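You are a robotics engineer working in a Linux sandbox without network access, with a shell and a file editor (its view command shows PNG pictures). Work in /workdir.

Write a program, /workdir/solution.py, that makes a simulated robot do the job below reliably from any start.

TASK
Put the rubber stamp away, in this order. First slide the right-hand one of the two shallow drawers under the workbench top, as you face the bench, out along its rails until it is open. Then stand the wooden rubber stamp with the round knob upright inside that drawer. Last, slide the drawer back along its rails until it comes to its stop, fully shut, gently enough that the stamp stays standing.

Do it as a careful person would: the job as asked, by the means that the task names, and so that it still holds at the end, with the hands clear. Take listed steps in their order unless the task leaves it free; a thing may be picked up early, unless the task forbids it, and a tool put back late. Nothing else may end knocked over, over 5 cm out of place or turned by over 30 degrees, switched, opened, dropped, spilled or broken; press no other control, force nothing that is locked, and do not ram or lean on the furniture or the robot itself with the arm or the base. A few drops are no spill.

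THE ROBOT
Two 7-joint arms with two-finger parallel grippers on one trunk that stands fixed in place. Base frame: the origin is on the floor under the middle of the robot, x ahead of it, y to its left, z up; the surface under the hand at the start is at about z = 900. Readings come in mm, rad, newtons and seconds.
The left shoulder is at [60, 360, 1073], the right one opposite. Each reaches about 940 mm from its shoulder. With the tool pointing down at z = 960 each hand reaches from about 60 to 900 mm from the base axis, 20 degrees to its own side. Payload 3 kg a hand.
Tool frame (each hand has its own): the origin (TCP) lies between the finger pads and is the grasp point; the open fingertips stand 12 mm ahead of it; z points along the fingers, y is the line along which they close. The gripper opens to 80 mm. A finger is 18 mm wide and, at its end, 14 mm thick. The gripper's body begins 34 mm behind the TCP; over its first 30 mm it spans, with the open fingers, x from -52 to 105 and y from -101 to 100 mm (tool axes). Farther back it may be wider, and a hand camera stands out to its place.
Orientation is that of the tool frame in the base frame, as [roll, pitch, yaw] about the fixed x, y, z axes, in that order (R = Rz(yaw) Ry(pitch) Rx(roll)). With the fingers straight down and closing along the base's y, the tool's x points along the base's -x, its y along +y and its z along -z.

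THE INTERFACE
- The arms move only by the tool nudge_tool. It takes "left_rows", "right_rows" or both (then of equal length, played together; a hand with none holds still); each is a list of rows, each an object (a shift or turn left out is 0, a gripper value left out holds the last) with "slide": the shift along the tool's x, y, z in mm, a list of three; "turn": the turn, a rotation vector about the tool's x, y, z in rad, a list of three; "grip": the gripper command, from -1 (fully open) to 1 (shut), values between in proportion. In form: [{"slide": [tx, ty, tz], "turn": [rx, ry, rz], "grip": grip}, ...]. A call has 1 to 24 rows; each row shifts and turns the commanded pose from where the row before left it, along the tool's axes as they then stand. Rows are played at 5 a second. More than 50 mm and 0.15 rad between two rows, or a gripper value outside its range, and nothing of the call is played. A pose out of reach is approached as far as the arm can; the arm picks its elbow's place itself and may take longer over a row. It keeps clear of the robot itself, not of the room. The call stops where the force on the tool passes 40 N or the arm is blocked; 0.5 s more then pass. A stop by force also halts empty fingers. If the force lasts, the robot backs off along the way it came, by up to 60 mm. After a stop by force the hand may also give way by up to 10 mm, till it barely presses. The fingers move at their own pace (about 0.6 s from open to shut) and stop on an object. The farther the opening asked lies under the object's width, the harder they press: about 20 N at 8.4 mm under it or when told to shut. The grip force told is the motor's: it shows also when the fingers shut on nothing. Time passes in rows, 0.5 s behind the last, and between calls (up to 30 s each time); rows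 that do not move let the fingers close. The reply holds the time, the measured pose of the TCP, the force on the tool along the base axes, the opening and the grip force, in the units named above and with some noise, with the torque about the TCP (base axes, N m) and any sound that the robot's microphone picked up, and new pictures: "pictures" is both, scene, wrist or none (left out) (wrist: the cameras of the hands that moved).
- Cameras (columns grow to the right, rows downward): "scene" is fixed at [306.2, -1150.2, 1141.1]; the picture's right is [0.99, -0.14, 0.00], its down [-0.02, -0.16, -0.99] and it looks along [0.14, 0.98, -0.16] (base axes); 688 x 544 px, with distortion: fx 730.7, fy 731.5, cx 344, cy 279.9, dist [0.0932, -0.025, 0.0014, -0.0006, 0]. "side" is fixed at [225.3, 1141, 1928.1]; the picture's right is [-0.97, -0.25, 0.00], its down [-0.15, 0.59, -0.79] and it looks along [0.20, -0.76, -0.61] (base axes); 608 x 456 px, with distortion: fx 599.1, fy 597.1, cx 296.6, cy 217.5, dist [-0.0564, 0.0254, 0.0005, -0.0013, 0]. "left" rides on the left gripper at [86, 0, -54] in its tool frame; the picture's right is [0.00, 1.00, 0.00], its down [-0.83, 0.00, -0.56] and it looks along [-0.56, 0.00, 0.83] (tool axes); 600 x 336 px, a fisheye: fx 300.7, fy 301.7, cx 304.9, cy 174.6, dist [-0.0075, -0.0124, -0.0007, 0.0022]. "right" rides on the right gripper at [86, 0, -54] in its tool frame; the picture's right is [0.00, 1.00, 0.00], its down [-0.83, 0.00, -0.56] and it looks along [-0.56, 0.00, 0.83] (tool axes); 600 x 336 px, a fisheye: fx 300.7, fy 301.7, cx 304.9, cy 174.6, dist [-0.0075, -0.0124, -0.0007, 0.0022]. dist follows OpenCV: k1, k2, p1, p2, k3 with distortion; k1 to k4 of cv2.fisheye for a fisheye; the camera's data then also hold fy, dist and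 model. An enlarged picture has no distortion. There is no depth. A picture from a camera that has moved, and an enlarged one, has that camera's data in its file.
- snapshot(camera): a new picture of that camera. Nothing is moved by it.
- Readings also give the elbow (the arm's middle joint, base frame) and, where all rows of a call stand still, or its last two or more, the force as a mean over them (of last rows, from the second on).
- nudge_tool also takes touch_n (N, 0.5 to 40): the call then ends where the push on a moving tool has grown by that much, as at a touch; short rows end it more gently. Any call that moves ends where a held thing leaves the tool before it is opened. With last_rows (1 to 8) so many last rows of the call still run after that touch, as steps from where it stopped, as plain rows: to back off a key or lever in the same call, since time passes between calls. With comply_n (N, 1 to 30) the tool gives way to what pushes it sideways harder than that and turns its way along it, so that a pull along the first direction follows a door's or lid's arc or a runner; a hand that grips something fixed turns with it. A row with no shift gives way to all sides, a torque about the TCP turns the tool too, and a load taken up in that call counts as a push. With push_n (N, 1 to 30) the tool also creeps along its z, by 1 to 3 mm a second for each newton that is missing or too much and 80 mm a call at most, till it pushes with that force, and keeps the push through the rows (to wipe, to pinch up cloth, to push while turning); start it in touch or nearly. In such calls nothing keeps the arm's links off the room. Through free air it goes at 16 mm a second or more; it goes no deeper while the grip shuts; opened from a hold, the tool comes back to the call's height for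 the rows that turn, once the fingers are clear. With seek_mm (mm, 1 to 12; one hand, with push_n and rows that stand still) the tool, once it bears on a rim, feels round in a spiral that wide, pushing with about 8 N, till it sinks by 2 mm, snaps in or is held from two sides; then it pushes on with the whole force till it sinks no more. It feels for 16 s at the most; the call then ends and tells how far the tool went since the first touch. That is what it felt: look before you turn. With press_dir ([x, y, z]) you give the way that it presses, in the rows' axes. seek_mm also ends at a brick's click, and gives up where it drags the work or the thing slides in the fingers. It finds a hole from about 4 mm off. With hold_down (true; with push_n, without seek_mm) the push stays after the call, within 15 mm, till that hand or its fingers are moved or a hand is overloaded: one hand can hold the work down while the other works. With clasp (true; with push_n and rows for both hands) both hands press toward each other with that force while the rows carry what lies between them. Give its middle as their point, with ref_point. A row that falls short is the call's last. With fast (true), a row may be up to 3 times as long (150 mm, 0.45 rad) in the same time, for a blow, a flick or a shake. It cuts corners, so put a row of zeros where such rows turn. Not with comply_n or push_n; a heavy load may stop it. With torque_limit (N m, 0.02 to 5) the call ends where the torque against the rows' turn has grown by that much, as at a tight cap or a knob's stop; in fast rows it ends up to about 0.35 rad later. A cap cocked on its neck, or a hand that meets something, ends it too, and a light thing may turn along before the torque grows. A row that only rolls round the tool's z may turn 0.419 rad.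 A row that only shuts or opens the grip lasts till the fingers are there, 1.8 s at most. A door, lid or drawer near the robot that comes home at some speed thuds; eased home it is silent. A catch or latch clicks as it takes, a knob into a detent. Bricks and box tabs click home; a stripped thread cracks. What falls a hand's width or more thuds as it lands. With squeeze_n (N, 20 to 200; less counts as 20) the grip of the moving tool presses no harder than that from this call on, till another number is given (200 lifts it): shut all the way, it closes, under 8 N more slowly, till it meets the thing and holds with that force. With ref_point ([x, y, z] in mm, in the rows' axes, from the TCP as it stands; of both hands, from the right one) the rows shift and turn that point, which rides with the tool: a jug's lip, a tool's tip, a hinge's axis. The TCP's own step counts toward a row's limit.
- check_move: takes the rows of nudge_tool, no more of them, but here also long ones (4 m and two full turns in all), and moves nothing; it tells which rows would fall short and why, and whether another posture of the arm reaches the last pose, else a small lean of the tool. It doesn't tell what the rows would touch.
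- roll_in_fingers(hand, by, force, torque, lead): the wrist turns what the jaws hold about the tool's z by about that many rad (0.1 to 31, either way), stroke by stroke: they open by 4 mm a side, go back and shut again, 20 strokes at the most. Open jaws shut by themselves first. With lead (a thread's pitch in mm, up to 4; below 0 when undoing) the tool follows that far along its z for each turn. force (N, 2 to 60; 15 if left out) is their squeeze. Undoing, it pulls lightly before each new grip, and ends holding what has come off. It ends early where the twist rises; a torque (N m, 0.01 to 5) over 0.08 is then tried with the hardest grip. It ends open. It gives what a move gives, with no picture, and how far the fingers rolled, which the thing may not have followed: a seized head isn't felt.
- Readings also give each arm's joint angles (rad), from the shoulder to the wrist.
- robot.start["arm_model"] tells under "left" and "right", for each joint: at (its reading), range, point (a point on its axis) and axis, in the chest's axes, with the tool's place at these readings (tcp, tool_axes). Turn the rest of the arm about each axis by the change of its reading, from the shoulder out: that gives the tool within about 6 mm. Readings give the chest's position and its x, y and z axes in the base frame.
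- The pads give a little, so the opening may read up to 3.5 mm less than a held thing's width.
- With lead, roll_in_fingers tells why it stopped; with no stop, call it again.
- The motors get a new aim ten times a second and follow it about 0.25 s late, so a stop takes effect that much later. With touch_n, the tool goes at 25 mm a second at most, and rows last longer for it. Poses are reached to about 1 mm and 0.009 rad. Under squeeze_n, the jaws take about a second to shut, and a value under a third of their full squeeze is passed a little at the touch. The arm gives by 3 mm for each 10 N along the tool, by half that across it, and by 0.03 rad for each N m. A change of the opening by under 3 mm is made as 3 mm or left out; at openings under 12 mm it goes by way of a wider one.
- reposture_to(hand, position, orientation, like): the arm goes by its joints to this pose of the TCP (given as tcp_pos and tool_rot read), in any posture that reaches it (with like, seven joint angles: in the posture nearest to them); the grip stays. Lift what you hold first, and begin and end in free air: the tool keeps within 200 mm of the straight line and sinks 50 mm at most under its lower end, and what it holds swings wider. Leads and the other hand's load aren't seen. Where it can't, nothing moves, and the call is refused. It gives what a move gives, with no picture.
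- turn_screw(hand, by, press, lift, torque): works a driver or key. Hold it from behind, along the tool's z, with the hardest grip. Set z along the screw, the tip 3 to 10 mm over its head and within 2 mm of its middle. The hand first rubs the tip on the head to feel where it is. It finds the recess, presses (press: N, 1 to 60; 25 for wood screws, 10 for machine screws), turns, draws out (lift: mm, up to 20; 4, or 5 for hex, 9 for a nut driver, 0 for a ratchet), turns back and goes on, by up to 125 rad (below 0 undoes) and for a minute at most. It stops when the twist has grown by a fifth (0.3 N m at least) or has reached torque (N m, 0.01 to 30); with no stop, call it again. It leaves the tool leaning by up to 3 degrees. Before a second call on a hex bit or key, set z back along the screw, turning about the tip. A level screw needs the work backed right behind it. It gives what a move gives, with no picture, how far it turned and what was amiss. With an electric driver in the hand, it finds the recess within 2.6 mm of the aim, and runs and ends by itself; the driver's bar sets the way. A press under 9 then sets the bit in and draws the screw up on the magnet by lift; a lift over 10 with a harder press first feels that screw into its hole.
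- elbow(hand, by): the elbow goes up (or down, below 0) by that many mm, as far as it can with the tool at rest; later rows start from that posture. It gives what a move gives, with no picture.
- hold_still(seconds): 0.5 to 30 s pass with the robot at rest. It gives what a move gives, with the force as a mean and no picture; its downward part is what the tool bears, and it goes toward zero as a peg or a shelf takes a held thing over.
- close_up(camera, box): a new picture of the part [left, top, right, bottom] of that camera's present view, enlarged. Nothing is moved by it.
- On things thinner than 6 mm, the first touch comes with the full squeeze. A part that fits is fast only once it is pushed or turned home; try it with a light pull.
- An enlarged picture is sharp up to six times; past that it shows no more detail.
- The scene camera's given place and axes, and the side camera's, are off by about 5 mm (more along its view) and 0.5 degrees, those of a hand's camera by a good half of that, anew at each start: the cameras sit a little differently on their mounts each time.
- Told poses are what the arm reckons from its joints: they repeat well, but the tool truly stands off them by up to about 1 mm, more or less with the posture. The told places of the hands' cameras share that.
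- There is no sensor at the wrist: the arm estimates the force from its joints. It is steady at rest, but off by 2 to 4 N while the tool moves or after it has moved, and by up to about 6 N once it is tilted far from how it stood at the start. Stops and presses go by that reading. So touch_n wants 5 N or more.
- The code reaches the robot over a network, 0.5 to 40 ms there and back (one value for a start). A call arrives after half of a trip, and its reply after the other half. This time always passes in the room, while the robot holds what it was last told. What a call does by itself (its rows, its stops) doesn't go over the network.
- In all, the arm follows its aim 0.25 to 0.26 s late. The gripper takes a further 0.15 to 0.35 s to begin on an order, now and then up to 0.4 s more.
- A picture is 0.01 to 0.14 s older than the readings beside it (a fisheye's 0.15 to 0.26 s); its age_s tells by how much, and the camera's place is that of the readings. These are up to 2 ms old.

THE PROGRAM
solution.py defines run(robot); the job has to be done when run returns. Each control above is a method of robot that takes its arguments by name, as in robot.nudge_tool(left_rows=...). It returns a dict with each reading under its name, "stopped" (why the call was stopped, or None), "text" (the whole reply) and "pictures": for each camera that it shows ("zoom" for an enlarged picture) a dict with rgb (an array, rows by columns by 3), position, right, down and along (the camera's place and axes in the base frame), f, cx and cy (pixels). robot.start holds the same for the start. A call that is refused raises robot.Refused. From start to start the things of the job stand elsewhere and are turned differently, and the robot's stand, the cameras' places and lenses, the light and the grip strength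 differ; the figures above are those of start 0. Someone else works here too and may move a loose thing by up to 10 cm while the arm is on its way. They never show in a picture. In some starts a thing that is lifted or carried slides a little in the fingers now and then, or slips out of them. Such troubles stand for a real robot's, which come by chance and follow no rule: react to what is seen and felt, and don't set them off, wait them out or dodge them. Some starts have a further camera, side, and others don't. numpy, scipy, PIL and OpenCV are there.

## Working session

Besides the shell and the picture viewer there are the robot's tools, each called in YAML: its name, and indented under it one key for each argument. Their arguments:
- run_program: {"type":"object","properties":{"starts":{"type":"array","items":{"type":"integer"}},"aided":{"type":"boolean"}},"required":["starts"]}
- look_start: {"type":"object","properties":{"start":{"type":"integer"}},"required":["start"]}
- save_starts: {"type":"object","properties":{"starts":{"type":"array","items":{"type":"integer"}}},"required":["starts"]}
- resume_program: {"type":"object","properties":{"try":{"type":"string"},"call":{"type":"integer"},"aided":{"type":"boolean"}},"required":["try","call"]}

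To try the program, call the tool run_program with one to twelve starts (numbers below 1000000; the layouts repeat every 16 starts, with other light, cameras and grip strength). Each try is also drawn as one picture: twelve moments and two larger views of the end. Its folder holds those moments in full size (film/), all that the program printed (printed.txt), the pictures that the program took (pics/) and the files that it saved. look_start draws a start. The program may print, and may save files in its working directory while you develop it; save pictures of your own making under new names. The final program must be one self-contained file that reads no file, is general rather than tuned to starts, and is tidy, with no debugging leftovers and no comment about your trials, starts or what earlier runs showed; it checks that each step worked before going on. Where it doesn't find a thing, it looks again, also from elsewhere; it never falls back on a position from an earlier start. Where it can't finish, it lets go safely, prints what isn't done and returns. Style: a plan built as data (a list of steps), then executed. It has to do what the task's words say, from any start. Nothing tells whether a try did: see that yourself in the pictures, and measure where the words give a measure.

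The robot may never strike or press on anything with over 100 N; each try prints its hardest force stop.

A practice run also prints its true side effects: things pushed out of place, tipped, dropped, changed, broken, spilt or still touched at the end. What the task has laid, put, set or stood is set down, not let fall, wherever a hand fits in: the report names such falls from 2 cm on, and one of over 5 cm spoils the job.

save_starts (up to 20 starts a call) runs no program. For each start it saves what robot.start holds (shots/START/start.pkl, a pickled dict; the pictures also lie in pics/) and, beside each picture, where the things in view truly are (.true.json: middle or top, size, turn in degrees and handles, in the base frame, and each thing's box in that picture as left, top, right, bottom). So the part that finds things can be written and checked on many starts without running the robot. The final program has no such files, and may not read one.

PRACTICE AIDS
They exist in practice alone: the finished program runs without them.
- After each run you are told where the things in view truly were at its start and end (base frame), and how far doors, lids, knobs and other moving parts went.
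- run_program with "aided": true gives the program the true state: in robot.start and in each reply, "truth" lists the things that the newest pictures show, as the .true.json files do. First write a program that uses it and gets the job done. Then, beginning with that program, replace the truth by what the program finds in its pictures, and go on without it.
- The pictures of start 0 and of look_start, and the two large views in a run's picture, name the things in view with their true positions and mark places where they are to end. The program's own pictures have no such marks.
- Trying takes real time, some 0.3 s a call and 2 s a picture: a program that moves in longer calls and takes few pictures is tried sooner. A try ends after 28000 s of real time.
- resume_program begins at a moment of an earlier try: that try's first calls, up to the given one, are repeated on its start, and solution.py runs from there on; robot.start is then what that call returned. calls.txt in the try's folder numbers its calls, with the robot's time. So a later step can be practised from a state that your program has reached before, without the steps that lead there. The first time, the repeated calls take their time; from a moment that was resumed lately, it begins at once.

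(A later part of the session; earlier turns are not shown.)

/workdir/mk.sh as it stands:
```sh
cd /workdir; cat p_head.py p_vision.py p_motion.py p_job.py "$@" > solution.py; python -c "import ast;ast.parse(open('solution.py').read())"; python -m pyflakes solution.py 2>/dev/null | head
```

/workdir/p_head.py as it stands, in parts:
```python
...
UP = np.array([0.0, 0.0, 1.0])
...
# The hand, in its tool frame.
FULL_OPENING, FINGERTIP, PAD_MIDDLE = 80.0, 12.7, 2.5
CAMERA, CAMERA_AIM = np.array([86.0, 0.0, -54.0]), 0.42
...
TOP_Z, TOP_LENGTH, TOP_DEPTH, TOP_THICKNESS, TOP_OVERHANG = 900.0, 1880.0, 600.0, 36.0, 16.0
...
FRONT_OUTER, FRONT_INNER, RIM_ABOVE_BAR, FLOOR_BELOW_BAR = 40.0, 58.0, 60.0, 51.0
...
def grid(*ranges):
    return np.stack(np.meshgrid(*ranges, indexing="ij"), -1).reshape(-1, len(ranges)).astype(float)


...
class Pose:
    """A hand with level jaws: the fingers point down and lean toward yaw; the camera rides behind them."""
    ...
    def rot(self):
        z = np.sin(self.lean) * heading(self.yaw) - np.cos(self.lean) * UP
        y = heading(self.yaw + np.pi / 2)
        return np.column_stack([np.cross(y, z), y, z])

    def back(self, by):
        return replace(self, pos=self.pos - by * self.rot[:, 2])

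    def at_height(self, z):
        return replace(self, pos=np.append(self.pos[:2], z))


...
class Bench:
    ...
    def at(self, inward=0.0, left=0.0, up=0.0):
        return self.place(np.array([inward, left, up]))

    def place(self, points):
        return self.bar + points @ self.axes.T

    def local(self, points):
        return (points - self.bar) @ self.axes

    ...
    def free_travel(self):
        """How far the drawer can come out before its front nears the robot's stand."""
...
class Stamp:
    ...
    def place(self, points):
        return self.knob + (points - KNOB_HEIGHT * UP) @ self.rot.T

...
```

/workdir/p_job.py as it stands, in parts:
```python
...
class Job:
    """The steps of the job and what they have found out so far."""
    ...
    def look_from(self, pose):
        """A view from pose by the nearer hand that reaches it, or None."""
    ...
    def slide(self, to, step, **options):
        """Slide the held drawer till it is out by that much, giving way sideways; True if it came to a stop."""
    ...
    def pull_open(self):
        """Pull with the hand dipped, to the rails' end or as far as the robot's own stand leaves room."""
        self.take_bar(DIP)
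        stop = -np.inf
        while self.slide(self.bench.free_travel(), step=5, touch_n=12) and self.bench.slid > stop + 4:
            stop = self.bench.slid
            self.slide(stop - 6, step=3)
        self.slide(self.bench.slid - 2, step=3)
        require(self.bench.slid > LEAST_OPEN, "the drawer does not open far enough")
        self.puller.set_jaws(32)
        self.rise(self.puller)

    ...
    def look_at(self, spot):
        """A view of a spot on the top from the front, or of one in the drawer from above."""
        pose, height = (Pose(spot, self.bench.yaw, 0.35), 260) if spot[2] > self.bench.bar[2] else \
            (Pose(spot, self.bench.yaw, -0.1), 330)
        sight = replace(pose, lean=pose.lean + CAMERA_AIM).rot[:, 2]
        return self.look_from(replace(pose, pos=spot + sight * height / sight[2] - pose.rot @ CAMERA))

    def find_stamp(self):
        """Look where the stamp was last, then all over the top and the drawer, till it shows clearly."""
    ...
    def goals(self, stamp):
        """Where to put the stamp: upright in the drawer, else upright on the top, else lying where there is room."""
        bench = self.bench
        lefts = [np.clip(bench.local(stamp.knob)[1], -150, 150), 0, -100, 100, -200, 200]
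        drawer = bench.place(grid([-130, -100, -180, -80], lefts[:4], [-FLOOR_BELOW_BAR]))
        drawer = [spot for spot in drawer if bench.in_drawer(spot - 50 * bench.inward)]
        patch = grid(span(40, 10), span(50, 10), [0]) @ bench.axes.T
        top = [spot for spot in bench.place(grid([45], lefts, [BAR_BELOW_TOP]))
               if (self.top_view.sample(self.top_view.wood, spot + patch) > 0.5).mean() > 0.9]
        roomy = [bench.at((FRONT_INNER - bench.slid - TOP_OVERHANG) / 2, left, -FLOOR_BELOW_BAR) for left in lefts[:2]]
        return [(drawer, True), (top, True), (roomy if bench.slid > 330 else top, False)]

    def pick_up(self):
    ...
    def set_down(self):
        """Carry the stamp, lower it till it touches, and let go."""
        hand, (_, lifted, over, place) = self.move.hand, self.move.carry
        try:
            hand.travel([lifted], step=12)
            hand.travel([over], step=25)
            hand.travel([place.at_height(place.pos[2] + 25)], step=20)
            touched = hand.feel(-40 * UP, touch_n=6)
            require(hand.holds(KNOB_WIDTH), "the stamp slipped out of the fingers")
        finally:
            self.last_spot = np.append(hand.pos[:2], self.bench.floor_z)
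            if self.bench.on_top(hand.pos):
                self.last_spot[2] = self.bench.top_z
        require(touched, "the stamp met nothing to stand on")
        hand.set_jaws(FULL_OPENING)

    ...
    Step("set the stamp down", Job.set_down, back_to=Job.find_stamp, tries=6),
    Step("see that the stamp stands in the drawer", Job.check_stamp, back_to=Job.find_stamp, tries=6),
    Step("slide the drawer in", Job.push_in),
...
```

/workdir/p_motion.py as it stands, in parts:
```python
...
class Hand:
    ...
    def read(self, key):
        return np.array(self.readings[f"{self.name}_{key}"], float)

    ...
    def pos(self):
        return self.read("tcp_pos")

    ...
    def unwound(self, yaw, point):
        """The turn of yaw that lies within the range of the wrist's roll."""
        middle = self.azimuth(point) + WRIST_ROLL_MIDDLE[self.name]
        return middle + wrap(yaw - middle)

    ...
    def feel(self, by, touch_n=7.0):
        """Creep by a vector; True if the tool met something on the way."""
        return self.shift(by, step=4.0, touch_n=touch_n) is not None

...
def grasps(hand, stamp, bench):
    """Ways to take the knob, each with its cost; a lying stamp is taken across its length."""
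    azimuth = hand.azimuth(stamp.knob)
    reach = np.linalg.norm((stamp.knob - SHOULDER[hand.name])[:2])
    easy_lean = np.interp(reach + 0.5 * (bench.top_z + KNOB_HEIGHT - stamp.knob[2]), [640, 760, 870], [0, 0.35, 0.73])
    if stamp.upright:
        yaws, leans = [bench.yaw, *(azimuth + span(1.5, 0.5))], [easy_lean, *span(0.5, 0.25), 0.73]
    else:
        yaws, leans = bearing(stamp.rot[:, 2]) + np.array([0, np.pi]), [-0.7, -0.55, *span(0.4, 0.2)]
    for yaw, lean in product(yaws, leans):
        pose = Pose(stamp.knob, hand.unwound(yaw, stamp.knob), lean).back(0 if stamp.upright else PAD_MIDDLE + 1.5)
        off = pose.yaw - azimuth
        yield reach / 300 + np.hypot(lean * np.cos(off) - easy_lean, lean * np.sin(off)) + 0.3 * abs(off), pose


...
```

View /workdir/v/a.jpg

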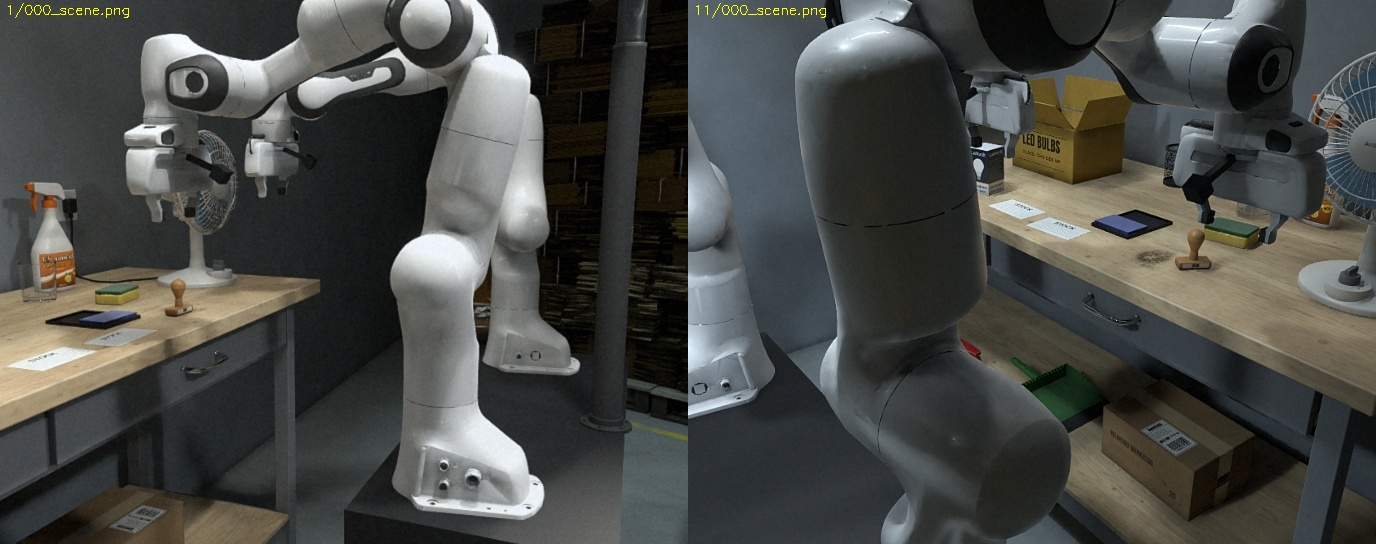

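```bash
cd /workdir && python - <<'E'
import re
def sub(f,a,b):
    s=open(f).read(); assert s.count(a)==1,(f,a,s.count(a)); open(f,'w').write(s.replace(a,b))
sub('p_job.py','''        stop = -np.inf
        while self.slide(self.bench.free_travel(), step=5, touch_n=12) and self.bench.slid > stop + 4:
            stop = self.bench.slid
            self.slide(stop - 6, step=3)
''','''        limit = self.bench.free_travel()
        while self.slide(limit, step=5, touch_n=12):
            stop = self.bench.slid
            self.slide(stop - 14, step=4)
            if self.slide(min(stop + 8, limit), step=2, touch_n=12):
                break
''')
sub('p_job.py','''        sight = replace(pose, lean=pose.lean + CAMERA_AIM).rot[:, 2]
        return self.look_from(replace(pose, pos=spot + sight * height / sight[2] - pose.rot @ CAMERA))
''','''        sight = replace(pose, lean=pose.lean + CAMERA_AIM).rot[:, 2]
        inward, left, up = self.bench.local(spot + sight * height / sight[2] - pose.rot @ CAMERA)
        return self.look_from(replace(pose, pos=self.bench.at(min(inward, -60), left, up)))
''')
sub('p_job.py','''        drawer = bench.place(grid([-130, -100, -180, -80], lefts[:4], [-FLOOR_BELOW_BAR]))
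''','''        middle = (FRONT_INNER - bench.slid - TOP_OVERHANG) / 2
        drawer = bench.place(grid([middle, -130, -100, -80], lefts[:4], [-FLOOR_BELOW_BAR]))
''')
sub('p_job.py','''        roomy = [bench.at((FRONT_INNER - bench.slid - TOP_OVERHANG) / 2, left, -FLOOR_BELOW_BAR) for left in lefts[:2]]
        return [(drawer, True), (top, True), (roomy if bench.slid > 330 else top, False)]
''','''        return [(drawer, True), (top, True), (drawer[:2] if middle < -140 else top, False)]
''')
sub('p_job.py','''place.at_height(place.pos[2] + 25)], step=20)
            touched = hand.feel(-40 * UP, touch_n=6)''','''place.at_height(place.pos[2] + 35)], step=20)
            touched = hand.feel(-50 * UP, touch_n=6)''')
sub('p_job.py','Job.check_stamp, back_to=Job.find_stamp','Job.check_stamp, back_to=Job.pick_up')
sub('p_motion.py','''        pose = Pose(stamp.knob, hand.unwound(yaw, stamp.knob), lean).back(0 if stamp.upright else PAD_MIDDLE + 1.5)
''','''        above_surface = stamp.knob[2] - stamp.lowest - 2 - FINGER_HALF_WIDTH * abs(np.sin(lean))
        depth = min(above_surface / np.cos(lean) - FINGERTIP, 4.0)
        pose = Pose(stamp.knob, hand.unwound(yaw, stamp.knob), lean).back(-depth)
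''')
sub('p_head.py','FULL_OPENING, FINGERTIP, PAD_MIDDLE = 80.0, 12.7, 2.5','FULL_OPENING, FINGERTIP, FINGER_HALF_WIDTH, PAD_MIDDLE = 80.0, 12.7, 9.0, 2.5')
E
sh mk.sh p_dev.py; cat brief.sh
```

```text
for r in "$@"; do echo "== $r"; grep -v -e '^slide' $r/printed.txt | cut -c1-210; done
```

run_program:
  starts: [32,33,34,35,36,37,38,39,40,41,42,43]
  aided: true

```text
start 32: the program ran to its end; ended at 186 s after 109 calls; force stops 0; side effects: none; picture: runs/011_start32/film.png
truly, at the start (base frame, mm): right dispatch bench drawer middle [795.0, -9.0, 778.0], slid to 0.0 (shut 0.0, open 415.0); rubber stamp middle [799.0, 105.0, 939.0], turned -138.0 degrees; stock card middle [688.0, 200.0, 900.0], turned -85.0 degrees; stock card middle [698.0, 360.0, 900.0], turned -90.0 degrees; desk fan vanes middle [851.0, -370.0, 1165.0], turned to 0.0 degrees (shut 0.0, open 180.0); boxed bulb middle [728.0, 520.0, 957.0], turned -77.0 degrees
truly, at the end (base frame, mm): right dispatch bench drawer middle [795.0, -9.0, 778.0], slid to 0.0 (shut 0.0, open 415.0); rubber stamp middle [842.0, 100.0, 786.0], turned -118.0 degrees
truly, parts that move: right dispatch bench drawer slides from 0 (shut) to 415 (open) mm: 0 at the start, 0 to 415 on the way, 0 at the end; desk fan vanes turns from 0 (shut) to 180 (open) degrees: 0 at the start, 0 to 0 on the way, 0 at the end; ink pad lid turns from 0 (shut) to 180 (open) degrees: 180 at the start, 180 to 180 on the way, 180 at the end; desk fan speed dial turns from 0 (shut) to 120 (open) degrees: 0 at the start, 0 to 0 on the way, 0 at the end; right open carton flap turns from 0 (shut) to 150 (open) degrees: 118 at the start, 118 to 118 on the way, 118 at the end; spray bottle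 trigger turns from 0 (shut) to 20 (open) degrees: -0 at the start, -0 to -0 on the way, -0 at the end
The stamp stands in the drawer and the drawer is shut.

start 33: the program ran to its end; ended at 185 s after 109 calls; force stops 0; side effects: none; picture: runs/011_start33/film.png
truly, at the start (base frame, mm): right dispatch bench drawer middle [795.0, 91.0, 778.0], slid to 0.0 (shut 0.0, open 415.0); rubber stamp middle [703.0, 91.0, 939.0], turned -91.0 degrees; desk fan vanes middle [851.0, -270.0, 1165.0], turned to 0.0 degrees (shut 0.0, open 180.0); desk fan speed dial middle [823.0, -270.0, 947.0], turned to 0.0 degrees (shut 0.0, open 120.0); desk fan middle [893.0, -270.0, 1099.0], turned -90.0 degrees; stock card middle [698.0, 460.0, 900.0], turned -90.0 degrees; stock card middle [688.0, 300.0, 900.0], turned -85.0 degrees; boxed bulb middle [728.0, 620.0, 957.0], turned -77.0 degrees; sponge middle [918.0, 20.0, 916.0]; boxed bulb middle [698.0, 730.0, 957.0], turned -90.0 degrees; ink pad middle [790.0, 210.0, 907.0], turned -90.0 degrees; front open carton flap middle [903.0, 650.0, 1078.0], turned to 135.0 degrees (shut 0.0, open 150.0)
truly, at the end (base frame, mm): right dispatch bench drawer middle [795.0, 91.0, 778.0], slid to 0.0 (shut 0.0, open 415.0); rubber stamp middle [846.0, 89.0, 786.0], turned -104.0 degrees
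truly, parts that move: right dispatch bench drawer slides from 0 (shut) to 415 (open) mm: 0 at the start, 0 to 415 on the way, 0 at the end; desk fan vanes turns from 0 (shut) to 180 (open) degrees: 0 at the start, 0 to 0 on the way, 0 at the end; desk fan speed dial turns from 0 (shut) to 120 (open) degrees: 0 at the start, 0 to 0 on the way, 0 at the end; front open carton flap turns from 0 (shut) to 150 (open) degrees: 135 at the start, 135 to 135 on the way, 135 at the end; ink pad lid turns from 0 (shut) to 180 (open) degrees: 180 at the start, 180 to 180 on the way, 180 at the end
The stamp stands in the drawer and the drawer is shut.

start 34: the program ran to its end; ended at 191 s after 108 calls; force stops 0; side effects: none; picture: runs/011_start34/film.png
truly, at the start (base frame, mm): right dispatch bench drawer middle [795.0, 41.0, 778.0], slid to 0.0 (shut 0.0, open 415.0); rubber stamp middle [660.0, 70.0, 939.0], turned 54.0 degrees; stock card middle [688.0, 250.0, 900.0], turned -85.0 degrees; stock card middle [698.0, 410.0, 900.0], turned -90.0 degrees; desk fan vanes middle [851.0, -320.0, 1165.0], turned to 0.0 degrees (shut 0.0, open 180.0); boxed bulb middle [728.0, 570.0, 957.0], turned -77.0 degrees; desk fan speed dial middle [823.0, -320.0, 947.0], turned to 0.0 degrees (shut 0.0, open 120.0); desk fan middle [893.0, -320.0, 1099.0], turned -90.0 degrees; sponge middle [918.0, -30.0, 916.0]; boxed bulb middle [698.0, 680.0, 957.0], turned -90.0 degrees; front open carton flap middle [903.0, 600.0, 1078.0], turned to 135.0 degrees (shut 0.0, open 150.0)
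truly, at the end (base frame, mm): right dispatch bench drawer middle [795.0, 41.0, 778.0], slid to 0.0 (shut 0.0, open 415.0); rubber stamp middle [846.0, 73.0, 786.0], turned 43.0 degrees
truly, parts that move: right dispatch bench drawer slides from 0 (shut) to 415 (open) mm: 0 at the start, 0 to 415 on the way, 0 at the end; desk fan vanes turns from 0 (shut) to 180 (open) degrees: 0 at the start, 0 to 0 on the way, 0 at the end; desk fan speed dial turns from 0 (shut) to 120 (open) degrees: 0 at the start, 0 to 0 on the way, 0 at the end; front open carton flap turns from 0 (shut) to 150 (open) degrees: 135 at the start, 135 to 135 on the way, 135 at the end; ink pad lid turns from 0 (shut) to 180 (open) degrees: 180 at the start, 180 to 180 on the way, 180 at the end
The stamp stands in the drawer and the drawer is shut.

start 35: the program ran to its end; ended at 182 s after 109 calls; force stops 0; side effects: none; picture: runs/011_start35/film.png
truly, at the start (base frame, mm): right dispatch bench drawer middle [845.0, 91.0, 778.0], slid to 0.0 (shut 0.0, open 415.0); rubber stamp middle [673.0, 169.0, 939.0], turned -167.0 degrees; stock card middle [738.0, 300.0, 900.0], turned -85.0 degrees; desk fan vanes middle [901.0, -270.0, 1165.0], turned to 0.0 degrees (shut 0.0, open 180.0); desk fan speed dial middle [873.0, -270.0, 947.0], turned to 0.0 degrees (shut 0.0, open 120.0); stock card middle [748.0, 460.0, 900.0], turned -90.0 degrees; desk fan middle [943.0, -270.0, 1099.0], turned -90.0 degrees
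truly, at the end (base frame, mm): right dispatch bench drawer middle [845.0, 91.0, 778.0], slid to 0.0 (shut 0.0, open 415.0); rubber stamp middle [894.0, 169.0, 786.0], turned -174.0 degrees
truly, parts that move: right dispatch bench drawer slides from 0 (shut) to 415 (open) mm: 0 at the start, 0 to 415 on the way, 0 at the end; desk fan vanes turns from 0 (shut) to 180 (open) degrees: 0 at the start, 0 to 0 on the way, 0 at the end; desk fan speed dial turns from 0 (shut) to 120 (open) degrees: 0 at the start, 0 to 0 on the way, 0 at the end; ink pad lid turns from 0 (shut) to 180 (open) degrees: 180 at the start, 180 to 180 on the way, 180 at the end
The stamp stands in the drawer and the drawer is shut.

start 36: the program ran to its end; ended at 183 s after 109 calls; force stops 0; side effects: none; picture: runs/011_start36/film.png
truly, at the start (base frame, mm): right dispatch bench drawer middle [845.0, 91.0, 778.0], slid to 0.0 (shut 0.0, open 415.0); rubber stamp middle [846.0, 276.0, 939.0], turned -33.0 degrees; stock card middle [738.0, 300.0, 900.0], turned -85.0 degrees; stock card middle [748.0, 460.0, 900.0], turned -90.0 degrees
truly, at the end (base frame, mm): right dispatch bench drawer middle [845.0, 91.0, 778.0], slid to 0.0 (shut 0.0, open 415.0); rubber stamp middle [889.0, 247.0, 786.0], turned 19.0 degrees
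truly, parts that move: right dispatch bench drawer slides from 0 (shut) to 415 (open) mm: 0 at the start, 0 to 414.9 on the way, 0 at the end; ink pad lid turns from 0 (shut) to 180 (open) degrees: 180 at the start, 180 to 180 on the way, 180 at the end; desk fan speed dial turns from 0 (shut) to 120 (open) degrees: 0 at the start, 0 to 0 on the way, 0 at the end; right open carton flap turns from 0 (shut) to 150 (open) degrees: 118 at the start, 118 to 118 on the way, 118 at the end; front open carton flap turns from 0 (shut) to 150 (open) degrees: 135 at the start, 135 to 135 on the way, 135 at the end
The stamp stands in the drawer and the drawer is shut.

start 37: the program ran to its end; ended at 144 s after 96 calls; force stops 0; side effects: none; picture: runs/011_start37/film.png
truly, at the start (base frame, mm): right dispatch bench drawer middle [845.0, 91.0, 778.0], slid to 0.0 (shut 0.0, open 415.0); rubber stamp middle [725.0, 88.0, 939.0], turned 86.0 degrees; stock card middle [738.0, 300.0, 900.0], turned -85.0 degrees; stock card middle [748.0, 460.0, 900.0], turned -90.0 degrees; desk fan vanes middle [901.0, -270.0, 1165.0], turned to 0.0 degrees (shut 0.0, open 180.0); desk fan speed dial middle [873.0, -270.0, 947.0], turned to 0.0 degrees (shut 0.0, open 120.0); boxed bulb middle [778.0, 620.0, 957.0], turned -77.0 degrees; ink pad middle [875.0, 210.0, 907.0], turned -90.0 degrees; desk fan middle [943.0, -270.0, 1099.0], turned -90.0 degrees
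truly, at the end (base frame, mm): right dispatch bench drawer middle [430.0, 91.0, 778.0], slid to 415.0 (shut 0.0, open 415.0); rubber stamp middle [479.0, 92.0, 786.0], turned 74.0 degrees; right dispatch bench drawer inside top [532.0, 91.0, 747.0], turned -90.0 degrees
truly, parts that move: right dispatch bench drawer slides from 0 (shut) to 415 (open) mm: 0 at the start, 0 to 415 on the way, 415 at the end; desk fan vanes turns from 0 (shut) to 180 (open) degrees: 0 at the start, 0 to 0 on the way, 0 at the end; desk fan speed dial turns from 0 (shut) to 120 (open) degrees: 0 at the start, 0 to 0 on the way, 0 at the end; ink pad lid turns from 0 (shut) to 180 (open) degrees: 180 at the start, 180 to 180 on the way, 180 at the end
Could not slide the drawer in: the left hand cannot reach that far.
Could not slide the drawer in: the left hand cannot reach that far.
Could not slide the drawer in: the left hand cannot reach that far.
Not done: slide the drawer in; ease the drawer home; feel that the drawer is shut; take the hands clear.

start 38: the program ran to its end; ended at 90 s after 57 calls; force stops 1, the hardest at 53 N; side effects: none; picture: runs/011_start38/film.png
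truly, at the start (base frame, mm): right dispatch bench drawer middle [745.0, 141.0, 778.0], slid to 0.0 (shut 0.0, open 415.0); rubber stamp middle [704.0, 122.0, 939.0], turned -122.0 degrees; stock card middle [638.0, 350.0, 900.0], turned -85.0 degrees; stock card middle [648.0, 510.0, 900.0], turned -90.0 degrees; desk fan vanes middle [801.0, -220.0, 1165.0], turned to 0.0 degrees (shut 0.0, open 180.0); desk fan speed dial middle [773.0, -220.0, 947.0], turned to 0.0 degrees (shut 0.0, open 120.0); boxed bulb middle [678.0, 670.0, 957.0], turned -77.0 degrees; desk fan middle [843.0, -220.0, 1099.0], turned -90.0 degrees; ink pad middle [832.0, 210.0, 907.0], turned -90.0 degrees; boxed bulb middle [648.0, 780.0, 957.0], turned -90.0 degrees
truly, at the end (base frame, mm): right dispatch bench drawer middle [366.0, 141.0, 778.0], slid to 378.6 (shut 0.0, open 415.0); rubber stamp middle [704.0, 122.0, 939.0], turned -122.0 degrees; right dispatch bench drawer inside top [468.0, 141.0, 747.0], turned -90.0 degrees
truly, parts that move: right dispatch bench drawer slides from 0 (shut) to 415 (open) mm: 0 at the start, 0 to 379 on the way, 378.6 at the end; desk fan vanes turns from 0 (shut) to 180 (open) degrees: 0 at the start, 0 to 0 on the way, 0 at the end; desk fan speed dial turns from 0 (shut) to 120 (open) degrees: 0 at the start, 0 to 0 on the way, 0 at the end; ink pad lid turns from 0 (shut) to 180 (open) degrees: 180 at the start, 180 to 180 on the way, 180 at the end
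Could not slide the drawer open: the left hand cannot reach that far.
Could not slide the drawer open: the fingers missed the handle.
Could not slide the drawer open: the left hand cannot reach that far.
Not done: slide the drawer open; find the stamp; pick the stamp up by its knob; set the stamp down; see that the stamp stands in the drawer; slide the drawer in; ease the drawer home; feel that the drawer is shut; take the hands clear.

start 39: the program ran to its end; ended at 198 s after 111 calls; force stops 0; side effects: none; picture: runs/011_start39/film.png
truly, at the start (base frame, mm): right dispatch bench drawer middle [845.0, 91.0, 778.0], slid to 0.0 (shut 0.0, open 415.0); rubber stamp middle [698.0, -8.0, 939.0], turned -38.0 degrees; desk fan vanes middle [901.0, -270.0, 1165.0], turned to 0.0 degrees (shut 0.0, open 180.0); desk fan speed dial middle [873.0, -270.0, 947.0], turned to 0.0 degrees (shut 0.0, open 120.0); stock card middle [738.0, 300.0, 900.0], turned -85.0 degrees; stock card middle [748.0, 460.0, 900.0], turned -90.0 degrees; desk fan middle [943.0, -270.0, 1099.0], turned -90.0 degrees; boxed bulb middle [778.0, 620.0, 957.0], turned -77.0 degrees; sponge middle [968.0, 20.0, 916.0]
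truly, at the end (base frame, mm): right dispatch bench drawer middle [845.0, 91.0, 778.0], slid to -0.0 (shut 0.0, open 415.0); rubber stamp middle [895.0, -8.0, 786.0], turned -27.0 degrees
truly, parts that move: right dispatch bench drawer slides from 0 (shut) to 415 (open) mm: 0 at the start, 0 to 415 on the way, -0 at the end; desk fan vanes turns from 0 (shut) to 180 (open) degrees: 0 at the start, 0 to 0 on the way, 0 at the end; desk fan speed dial turns from 0 (shut) to 120 (open) degrees: 0 at the start, 0 to 0 on the way, 0 at the end; ink pad lid turns from 0 (shut) to 180 (open) degrees: 180 at the start, 180 to 180 on the way, 180 at the end
The stamp stands in the drawer and the drawer is shut.

start 40: the program ran to its end; ended at 113 s after 75 calls; force stops 1, the hardest at 40 N; side effects: none; picture: runs/011_start40/film.png
truly, at the start (base frame, mm): right dispatch bench drawer middle [745.0, 141.0, 778.0], slid to 0.0 (shut 0.0, open 415.0); rubber stamp middle [867.0, 366.0, 939.0], turned -29.0 degrees; desk fan vanes middle [801.0, -220.0, 1165.0], turned to 0.0 degrees (shut 0.0, open 180.0); desk fan speed dial middle [773.0, -220.0, 947.0], turned to 0.0 degrees (shut 0.0, open 120.0); desk fan middle [843.0, -220.0, 1099.0], turned -90.0 degrees; sponge middle [868.0, 70.0, 916.0]; stock card middle [648.0, 510.0, 900.0], turned -90.0 degrees; stock card middle [638.0, 350.0, 900.0], turned -85.0 degrees; boxed bulb middle [678.0, 670.0, 957.0], turned -77.0 degrees
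truly, at the end (base frame, mm): right dispatch bench drawer middle [335.0, 141.0, 778.0], slid to 409.9 (shut 0.0, open 415.0); rubber stamp middle [867.0, 366.0, 939.0], turned -29.0 degrees; right dispatch bench drawer inside top [437.0, 141.0, 747.0], turned -90.0 degrees
truly, parts that move: right dispatch bench drawer slides from 0 (shut) to 415 (open) mm: 0 at the start, 0 to 415 on the way, 409.9 at the end; desk fan vanes turns from 0 (shut) to 180 (open) degrees: 0 at the start, 0 to 0 on the way, 0 at the end; desk fan speed dial turns from 0 (shut) to 120 (open) degrees: 0 at the start, 0 to 0 on the way, 0 at the end
Could not slide the drawer open: the left hand cannot reach that far.
Could not slide the drawer open: the left hand cannot reach that far.
Could not slide the drawer open: the left hand cannot reach that far.
Not done: slide the drawer open; find the stamp; pick the stamp up by its knob; set the stamp down; see that the stamp stands in the drawer; slide the drawer in; ease the drawer home; feel that the drawer is shut; take the hands clear.

start 41: the program ran to its end; ended at 198 s after 116 calls; force stops 1, the hardest at 40 N; side effects: none; picture: runs/011_start41/film.png
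truly, at the start (base frame, mm): right dispatch bench drawer middle [795.0, 91.0, 778.0], slid to 0.0 (shut 0.0, open 415.0); rubber stamp middle [809.0, 33.0, 939.0], turned -177.0 degrees; stock card middle [688.0, 300.0, 900.0], turned -85.0 degrees; desk fan vanes middle [851.0, -270.0, 1165.0], turned to 0.0 degrees (shut 0.0, open 180.0); stock card middle [698.0, 460.0, 900.0], turned -90.0 degrees; ink pad middle [798.0, 210.0, 907.0], turned -90.0 degrees; desk fan speed dial middle [823.0, -270.0, 947.0], turned to 0.0 degrees (shut 0.0, open 120.0); desk fan middle [893.0, -270.0, 1099.0], turned -90.0 degrees; boxed bulb middle [728.0, 620.0, 957.0], turned -77.0 degrees; ink pad lid middle [870.0, 210.0, 902.0], turned to 180.0 degrees (shut 0.0, open 180.0)
truly, at the end (base frame, mm): right dispatch bench drawer middle [795.0, 91.0, 778.0], slid to 0.0 (shut 0.0, open 415.0); rubber stamp middle [843.0, 27.0, 786.0], turned 117.0 degrees
truly, parts that move: right dispatch bench drawer slides from 0 (shut) to 415 (open) mm: 0 at the start, 0 to 415 on the way, 0 at the end; desk fan vanes turns from 0 (shut) to 180 (open) degrees: 0 at the start, 0 to 0 on the way, 0 at the end; desk fan speed dial turns from 0 (shut) to 120 (open) degrees: 0 at the start, 0 to 0 on the way, 0 at the end; ink pad lid turns from 0 (shut) to 180 (open) degrees: 180 at the start, 180 to 180 on the way, 180 at the end; spray bottle trigger turns from 0 (shut) to 20 (open) degrees: -0 at the start, -0 to -0 on the way, -0 at the end
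Could not slide the drawer open: the handle slipped out of the fingers.
The stamp stands in the drawer and the drawer is shut.

start 42: the program ran to its end; ended at 188 s after 111 calls; force stops 0; side effects: none; picture: runs/011_start42/film.png
truly, at the start (base frame, mm): right dispatch bench drawer middle [795.0, 41.0, 778.0], slid to 0.0 (shut 0.0, open 415.0); rubber stamp middle [716.0, 8.0, 939.0], turned 46.0 degrees; stock card middle [688.0, 250.0, 900.0], turned -85.0 degrees; stock card middle [698.0, 410.0, 900.0], turned -90.0 degrees; desk fan vanes middle [851.0, -320.0, 1165.0], turned to 0.0 degrees (shut 0.0, open 180.0); boxed bulb middle [728.0, 570.0, 957.0], turned -77.0 degrees; desk fan speed dial middle [823.0, -320.0, 947.0], turned to 0.0 degrees (shut 0.0, open 120.0); ink pad middle [830.0, 160.0, 907.0], turned -90.0 degrees; desk fan middle [893.0, -320.0, 1099.0], turned -90.0 degrees; ink pad lid middle [902.0, 160.0, 902.0], turned to 180.0 degrees (shut 0.0, open 180.0); boxed bulb middle [698.0, 680.0, 957.0], turned -90.0 degrees; front open carton flap middle [903.0, 600.0, 1078.0], turned to 135.0 degrees (shut 0.0, open 150.0)
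truly, at the end (base frame, mm): right dispatch bench drawer middle [795.0, 41.0, 778.0], slid to -0.0 (shut 0.0, open 415.0); rubber stamp middle [843.0, 10.0, 786.0], turned 33.0 degrees
truly, parts that move: right dispatch bench drawer slides from 0 (shut) to 415 (open) mm: 0 at the start, 0 to 415 on the way, -0 at the end; desk fan vanes turns from 0 (shut) to 180 (open) degrees: 0 at the start, 0 to 0 on the way, 0 at the end; desk fan speed dial turns from 0 (shut) to 120 (open) degrees: 0 at the start, 0 to 0 on the way, 0 at the end; ink pad lid turns from 0 (shut) to 180 (open) degrees: 180 at the start, 180 to 180 on the way, 180 at the end; front open carton flap turns from 0 (shut) to 150 (open) degrees: 135 at the start, 135 to 135 on the way, 135 at the end
The stamp stands in the drawer and the drawer is shut.

start 43: the program ran to its end; ended at 198 s after 114 calls; force stops 0; side effects: none; picture: runs/011_start43/film.png
truly, at the start (base frame, mm): right dispatch bench drawer middle [845.0, 41.0, 778.0], slid to 0.0 (shut 0.0, open 415.0); rubber stamp middle [795.0, -70.0, 939.0], turned -35.0 degrees; stock card middle [738.0, 250.0, 900.0], turned -85.0 degrees; stock card middle [748.0, 410.0, 900.0], turned -90.0 degrees; ink pad middle [841.0, 160.0, 907.0], turned -90.0 degrees; desk fan vanes middle [901.0, -320.0, 1165.0], turned to 0.0 degrees (shut 0.0, open 180.0); desk fan speed dial middle [873.0, -320.0, 947.0], turned to 0.0 degrees (shut 0.0, open 120.0); boxed bulb middle [778.0, 570.0, 957.0], turned -77.0 degrees; ink pad lid middle [913.0, 160.0, 902.0], turned to 180.0 degrees (shut 0.0, open 180.0); desk fan middle [943.0, -320.0, 1099.0], turned -90.0 degrees
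truly, at the end (base frame, mm): right dispatch bench drawer middle [845.0, 41.0, 778.0], slid to 0.0 (shut 0.0, open 415.0); rubber stamp middle [894.0, -74.0, 786.0], turned 35.0 degrees
truly, parts that move: right dispatch bench drawer slides from 0 (shut) to 415 (open) mm: 0 at the start, 0 to 415 on the way, 0 at the end; desk fan vanes turns from 0 (shut) to 180 (open) degrees: 0 at the start, 0 to 0 on the way, 0 at the end; desk fan speed dial turns from 0 (shut) to 120 (open) degrees: 0 at the start, 0 to 0 on the way, 0 at the end; ink pad lid turns from 0 (shut) to 180 (open) degrees: 180 at the start, 180 to 180 on the way, 180 at the end; spray bottle trigger turns from 0 (shut) to 20 (open) degrees: -0 at the start, -0 to -0 on the way, -0 at the end
The stamp stands in the drawer and the drawer is shut.
```

```bash
cd /workdir && for s in 37 38 40 41; do echo "=== $s"; grep -n -B7 -m1 FAILED runs/011_start$s/log.txt | cut -c1-300; done; grep -h "^measure" runs/011_start{37,38,40,41}/log.txt
```

```text
=== 37
70-  fit 83 mid=[476.4, 92.4, 786.0] tilt=0 q=0.85 | true ([479.0, 92.0, 786.0], 0) err=[2.6, 0.4, 0.3]
71-check_stamp [76-83] ok 
72-    . 84 nudge l t=125.2 p=[493.8, 97.8, 1097.6] F=[1.1, -1.2, -1.6] w=79.9 g=0.0 q=[0.4, -0.1, 0.1, 2.2, 0.0, 1.1, 0.5] 
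73-    . 85 nudge l t=127.1 p=[494.1, 98.0, 1097.6] F=[0.9, -1.4, -0.9] w=32.2 g=0.1 q=[0.4, -0.1, 0.1, 2.2, 0.0, 1.1, 0.5] 
74-    . 86 repos l t=132.9 p=[493.5, 98.5, 1068.3] F=[1.3, 0.2, -2.5] w=32.2 g=0.1 q=[0.7, -0.3, -0.2, 2.6, -1.1, 0.4, -3.3] 
75-    . 87 nudge l t=134.0 p=[493.6, 98.6, 1068.2] F=[1.2, 0.1, -2.6] w=32.2 g=0.0 q=[0.7, -0.3, -0.2, 2.6, -1.1, 0.4, -3.3] 
76-    . 88 nudge l t=136.3 p=[249.9, 103.0, 940.7] F=[-0.2, -1.2, -1.3] w=32.2 g=0.0 q=[1.6, -0.6, -0.5, 3.0, -1.4, 0.9, -2.5] ["left hand out of reach, approached as far as the arm can: row 7 (row 7: the arm would meet the robot's body; short by 13"]
77:push_in [83-88] FAILED the left hand cannot reach that far bar=[663.9, 96.0, 798.0] yaw=-0.86 slid=414.3
=== 38
31-    . 39 nudge l t=56.7 p=[453.8, 145.9, 798.7] F=[-3.6, 2.1, 0.9] w=32.1 g=0.2 q=[0.9, 0.6, -0.0, 2.6, -2.3, 1.6, -1.5] 
32-    . 40 nudge l t=58.6 p=[451.7, 149.0, 800.2] F=[-1.7, 2.7, 0.4] w=32.1 g=0.0 q=[0.7, 0.3, -0.1, 2.5, -2.4, 0.5, -1.8] 
33-    . 41 nudge l t=60.8 p=[451.4, 149.0, 799.8] F=[-4.4, 0.4, 0.5] w=11.7 g=43.9 q=[0.7, 0.3, -0.1, 2.5, -2.4, 0.5, -1.9] 
34-    . 42 nudge l t=64.7 p=[374.2, 149.1, 799.6] F=[4.4, 1.7, -4.0] w=11.7 g=43.9 q=[0.7, 0.2, -0.1, 2.7, -2.3, 0.6, -1.8] 
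35-    . 43 nudge l t=68.6 p=[294.3, 149.2, 799.7] F=[5.5, 5.2, 0.1] w=11.7 g=44.1 q=[0.8, 0.1, 0.1, 2.9, -2.1, 0.6, -1.8] 
36-    . 44 nudge l t=72.5 p=[213.0, 149.3, 799.9] F=[4.4, 5.8, -1.4] w=11.6 g=43.9 q=[1.0, 0.0, 0.2, 3.0, -1.9, 0.7, -1.7] 
37-    . 45 nudge l t=74.4 p=[184.1, 149.2, 799.9] F=[6.6, 9.8, -0.1] w=11.6 g=43.9 q=[1.0, 0.0, 0.3, 3.0, -1.7, 0.7, -1.7] ["left hand out of reach, approached as far as the arm can: row 7 (row 7: the arm would meet the robot's body; short by 5."]
38:pull_open [38-45] FAILED the left hand cannot reach that far bar=[564.1, 146.0, 798.0] yaw=-0.71 slid=349.5
=== 40
39-    . 47 nudge l t=79.4 p=[150.8, 141.3, 798.7] F=[5.6, 2.4, -0.4] w=11.8 g=22.2 q=[1.0, 0.0, 0.5, 3.0, -1.5, 0.7, -1.7] 
40-    . 48 nudge l t=80.2 p=[149.2, 141.1, 798.8] F=[-5.4, 2.2, -0.8] w=11.8 g=21.8 q=[1.0, 0.0, 0.5, 3.0, -1.5, 0.7, -1.7] ['stopped in row 2 (left hand): the arm was blocked (hand on something outside); the commanded pose is now the measured on']
41-    . 49 nudge l t=81.5 p=[162.8, 141.1, 799.1] F=[-5.6, 0.6, -2.3] w=11.8 g=22.2 q=[1.0, 0.0, 0.4, 3.0, -1.6, 0.7, -1.7] 
42-    . 50 nudge l t=84.2 p=[148.1, 141.4, 798.8] F=[-0.4, 1.9, -1.8] w=11.8 g=21.8 q=[1.0, 0.0, 0.5, 3.0, -1.5, 0.8, -1.7] ['stopped in row 11 (left hand): the force on the tool changed by as much as was asked; the commanded pose now lies on the']
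43-    . 51 nudge l t=85.0 p=[148.1, 141.4, 798.8] F=[-5.1, -0.3, -2.4] w=11.8 g=21.9 q=[1.0, 0.0, 0.5, 3.0, -1.5, 0.8, -1.7] 
44-    . 52 nudge l t=86.9 p=[148.1, 141.3, 798.8] F=[0.3, 1.5, -2.5] w=31.7 g=0.1 q=[1.0, 0.0, 0.5, 3.0, -1.5, 0.8, -1.7] 
45-    . 53 nudge l t=87.5 p=[148.1, 141.3, 798.8] F=[0.2, 1.5, -2.5] w=31.7 g=0.0 q=[1.0, 0.0, 0.5, 3.0, -1.5, 0.8, -1.7] ['left hand out of reach, approached as far as the arm can: row 1 (row 1: joint 4 at its end (1 is at the shoulder); short', "stopped in row 1 (left hand): the arm was blocked (
46:pull_open [38-53] FAILED the left hand cannot reach that far bar=[563.2, 142.0, 798.0] yaw=0.35 slid=413.4
=== 41
30-    . 39 nudge l t=58.0 p=[503.2, 96.8, 798.5] F=[-0.8, 4.1, 0.6] w=11.1 g=30.1 q=[0.9, 0.7, -0.0, 2.4, -2.3, 1.5, -1.6] 
31-ease_off_catch [31-39] ok bar=[614.0, 96.0, 798.0] yaw=0.40 slid=109.8
32-    . 40 nudge l t=60.0 p=[503.2, 96.8, 798.5] F=[-4.0, 1.8, 0.6] w=32.2 g=0.0 q=[0.9, 0.7, -0.0, 2.4, -2.3, 1.5, -1.6] 
33-    . 41 nudge l t=61.7 p=[500.7, 93.1, 799.6] F=[-1.6, 2.2, -0.5] w=32.2 g=0.1 q=[0.6, 0.4, -0.1, 2.3, -2.2, 0.4, -2.1] 
34-    . 42 nudge l t=62.4 p=[502.8, 95.4, 799.7] F=[-2.1, 1.4, -0.5] w=32.2 g=0.0 q=[0.6, 0.4, -0.1, 2.3, -2.2, 0.4, -2.0] 
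35-    . 43 nudge l t=63.3 p=[501.7, 95.4, 798.3] F=[-2.1, 1.1, -0.6] w=12.2 g=30.2 q=[0.6, 0.4, -0.1, 2.3, -2.2, 0.4, -2.0] ['stopped in row 1 (left hand): the force on the tool passed its limit at 40 N (the readings are from after the stop); the']
36-    . 44 nudge l t=64.3 p=[495.8, 94.8, 799.3] F=[-5.3, -0.5, -0.3] w=12.2 g=2.4 q=[0.6, 0.4, -0.1, 2.3, -2.2, 0.4, -2.1] ['stopped in row 3 (left hand): the held thing left the tool; the commanded pose is now the measured one']
37:pull_open [39-44] FAILED the handle slipped out of the fingers bar=[614.0, 96.0, 798.0] yaw=0.40 slid=116.5
measure_handle [18-31] ok bar=[663.9, 96.0, 798.0] yaw=-0.86 slid=0.0
measure_handle [18-31] ok bar=[564.1, 146.0, 798.0] yaw=-0.71 slid=0.0
measure_handle [18-31] ok bar=[563.2, 142.0, 798.0] yaw=0.35 slid=0.0
measure_handle [18-31] ok bar=[614.0, 96.0, 798.0] yaw=0.40 slid=0.0
```

```bash
cd /workdir && sed -n 19,48p runs/011_start41/log.txt | cut -c1-130; for s in 32 33 34 35 36 37 38 39 40 41 42 43; do echo $s $(grep -m1 "^measure" runs/011_start$s/log.txt| cut -d' ' -f4-) $(grep -B2 -m1 "^ease_off" runs/011_start$s/log.txt | grep -o "w=[0-9.]* g=[0-9.]*") $(grep -m1 "^pull_open" runs/011_start$s/log.txt | grep -o "slid.*"); done
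```

```text
    . 29 nudge l t=42.6 p=[573.8, 94.7, 798.3] F=[-4.8, 2.2, 1.7] w=0.0 g=21.8 q=[0.8, 0.7, -0.1, 2.3, -2.4, 1.4, -1.6] 
    . 30 nudge l t=44.6 p=[595.3, 94.9, 798.7] F=[-5.6, 1.3, 1.3] w=0.0 g=21.5 q=[0.8, 0.7, -0.1, 2.2, -2.4, 1.4, -1.6] ['stopped 
    . 31 nudge l t=45.5 p=[583.3, 94.7, 798.5] F=[-6.2, 2.7, 0.9] w=0.0 g=21.2 q=[0.8, 0.7, -0.1, 2.3, -2.4, 1.4, -1.6] 
measure_handle [18-31] ok bar=[614.0, 96.0, 798.0] yaw=0.40 slid=0.0
    . 32 nudge l t=47.1 p=[583.3, 94.7, 798.5] F=[-6.1, 2.7, 1.0] w=31.8 g=0.1 q=[0.8, 0.7, -0.1, 2.3, -2.4, 1.4, -1.6] 
    . 33 nudge l t=47.8 p=[583.8, 96.0, 797.5] F=[-6.2, 2.7, 0.7] w=31.8 g=0.1 q=[0.8, 0.7, -0.1, 2.3, -2.4, 1.4, -1.6] 
    . 34 nudge l t=48.9 p=[583.8, 96.0, 797.6] F=[-6.3, 2.7, 0.8] w=31.8 g=0.1 q=[0.8, 0.7, -0.1, 2.3, -2.4, 1.4, -1.6] 
    . 35 nudge l t=50.8 p=[615.6, 96.9, 798.4] F=[-5.8, 1.1, 0.7] w=31.8 g=0.0 q=[0.8, 0.8, -0.1, 2.2, -2.4, 1.4, -1.6] 
    . 36 nudge l t=52.3 p=[615.6, 96.9, 798.6] F=[-5.2, 1.3, 2.0] w=11.1 g=30.3 q=[0.8, 0.8, -0.1, 2.2, -2.4, 1.4, -1.6] 
    . 37 nudge l t=55.4 p=[595.0, 96.8, 798.4] F=[1.0, 3.0, 1.2] w=11.1 g=30.5 q=[0.8, 0.7, -0.1, 2.2, -2.4, 1.4, -1.6] 
    . 38 nudge l t=56.7 p=[548.1, 96.9, 798.5] F=[-0.1, 3.0, 1.7] w=11.1 g=30.2 q=[0.8, 0.7, -0.1, 2.3, -2.4, 1.5, -1.6] 
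    . 39 nudge l t=58.0 p=[503.2, 96.8, 798.5] F=[-0.8, 4.1, 0.6] w=11.1 g=30.1 q=[0.9, 0.7, -0.0, 2.4, -2.3, 1.5, -1.6] 
ease_off_catch [31-39] ok bar=[614.0, 96.0, 798.0] yaw=0.40 slid=109.8
    . 40 nudge l t=60.0 p=[503.2, 96.8, 798.5] F=[-4.0, 1.8, 0.6] w=32.2 g=0.0 q=[0.9, 0.7, -0.0, 2.4, -2.3, 1.5, -1.6] 
    . 41 nudge l t=61.7 p=[500.7, 93.1, 799.6] F=[-1.6, 2.2, -0.5] w=32.2 g=0.1 q=[0.6, 0.4, -0.1, 2.3, -2.2, 0.4, -2.1] 
    . 42 nudge l t=62.4 p=[502.8, 95.4, 799.7] F=[-2.1, 1.4, -0.5] w=32.2 g=0.0 q=[0.6, 0.4, -0.1, 2.3, -2.2, 0.4, -2.0] 
    . 43 nudge l t=63.3 p=[501.7, 95.4, 798.3] F=[-2.1, 1.1, -0.6] w=12.2 g=30.2 q=[0.6, 0.4, -0.1, 2.3, -2.2, 0.4, -2.0] ['stoppe
    . 44 nudge l t=64.3 p=[495.8, 94.8, 799.3] F=[-5.3, -0.5, -0.3] w=12.2 g=2.4 q=[0.6, 0.4, -0.1, 2.3, -2.2, 0.4, -2.1] ['stoppe
pull_open [39-44] FAILED the handle slipped out of the fingers bar=[614.0, 96.0, 798.0] yaw=0.40 slid=116.5
    . 45 nudge l t=65.6 p=[497.3, 95.4, 798.3] F=[-2.4, 0.6, -0.6] w=32.2 g=0.0 q=[0.6, 0.4, -0.1, 2.3, -2.2, 0.4, -2.1] 
let_go [44-45] ok 
    . 46 nudge l t=66.8 p=[497.3, 95.4, 798.3] F=[-2.4, 0.7, -0.6] w=32.2 g=0.1 q=[0.6, 0.4, -0.1, 2.3, -2.2, 0.4, -2.1] 
    . 47 nudge l t=67.5 p=[496.1, 94.9, 800.4] F=[-2.6, 1.0, -0.9] w=32.2 g=0.1 q=[0.6, 0.4, -0.1, 2.3, -2.2, 0.4, -2.0] 
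    . 48 nudge l t=69.0 p=[495.2, 94.9, 799.6] F=[-4.6, 0.4, -0.7] w=12.2 g=30.1 q=[0.6, 0.4, -0.1, 2.3, -2.2, 0.4, -2.0] 
    . 49 nudge l t=72.5 p=[426.6, 94.8, 799.7] F=[4.0, 2.5, 0.3] w=11.8 g=30.1 q=[0.7, 0.3, -0.0, 2.5, -2.1, 0.5, -2.0] 
    . 50 nudge l t=76.0 p=[354.5, 94.8, 799.6] F=[3.1, 4.8, -1.3] w=11.8 g=30.1 q=[0.8, 0.2, 0.1, 2.7, -2.0, 0.6, -1.9] 
    . 51 nudge l t=79.5 p=[282.2, 94.5, 799.7] F=[4.9, 11.0, 4.0] w=12.2 g=29.7 q=[0.9, 0.2, 0.2, 2.8, -1.9, 0.7, -1.9] 
    . 52 nudge l t=83.0 p=[209.6, 94.9, 799.9] F=[4.3, 7.1, -0.4] w=11.8 g=30.3 q=[1.0, 0.1, 0.3, 2.9, -1.7, 0.7, -1.8] 
    . 53 nudge l t=84.5 p=[197.8, 94.7, 799.8] F=[-1.8, 3.8, -0.6] w=11.8 g=30.0 q=[1.0, 0.1, 0.3, 2.9, -1.7, 0.7, -1.8] ['stopped
    . 54 nudge l t=85.8 p=[210.1, 94.9, 799.8] F=[-7.9, 6.5, 0.1] w=11.8 g=30.0 q=[1.0, 0.1, 0.3, 2.9, -1.7, 0.7, -1.8] 
32 bar=[613.8, -12.0, 798.0] yaw=0.50 slid=0.0 w=11.2 g=41.3 w=11.2 g=40.8 slid=414.9
33 bar=[613.9, 94.0, 798.0] yaw=-0.16 slid=0.0 w=11.2 g=32.8 w=11.2 g=32.8 slid=414.1
34 bar=[614.0, 44.0, 798.0] yaw=-0.87 slid=0.0 w=11.2 g=37.0 w=11.2 g=36.7 slid=414.0
35 bar=[664.0, 96.0, 798.0] yaw=-0.41 slid=0.0 w=11.2 g=40.9 w=11.2 g=40.7 slid=414.8
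36 bar=[663.9, 96.0, 798.0] yaw=0.21 slid=0.0 w=11.2 g=28.3 w=11.2 g=29.3 slid=405.5
37 bar=[663.9, 96.0, 798.0] yaw=-0.86 slid=0.0 w=11.5 g=21.9 w=11.5 g=22.3 slid=414.3
38 bar=[564.1, 146.0, 798.0] yaw=-0.71 slid=0.0 w=11.1 g=44.2 w=11.1 g=44.2 slid=349.5
39 bar=[663.9, 94.0, 798.0] yaw=0.15 slid=0.0 w=11.3 g=19.8 w=11.3 g=19.6 slid=414.5
40 bar=[563.2, 142.0, 798.0] yaw=0.35 slid=0.0 w=11.4 g=22.5 w=11.4 g=22.2 slid=413.4
41 bar=[614.0, 96.0, 798.0] yaw=0.40 slid=0.0 w=11.1 g=30.2 w=11.1 g=30.1 slid=116.5
42 bar=[614.0, 46.0, 798.0] yaw=-0.72 slid=0.0 w=11.2 g=39.2 w=11.2 g=39.1 slid=414.4
43 bar=[663.9, 42.0, 798.0] yaw=0.78 slid=0.0 w=11.3 g=40.5 w=11.3 g=39.8 slid=414.1
```

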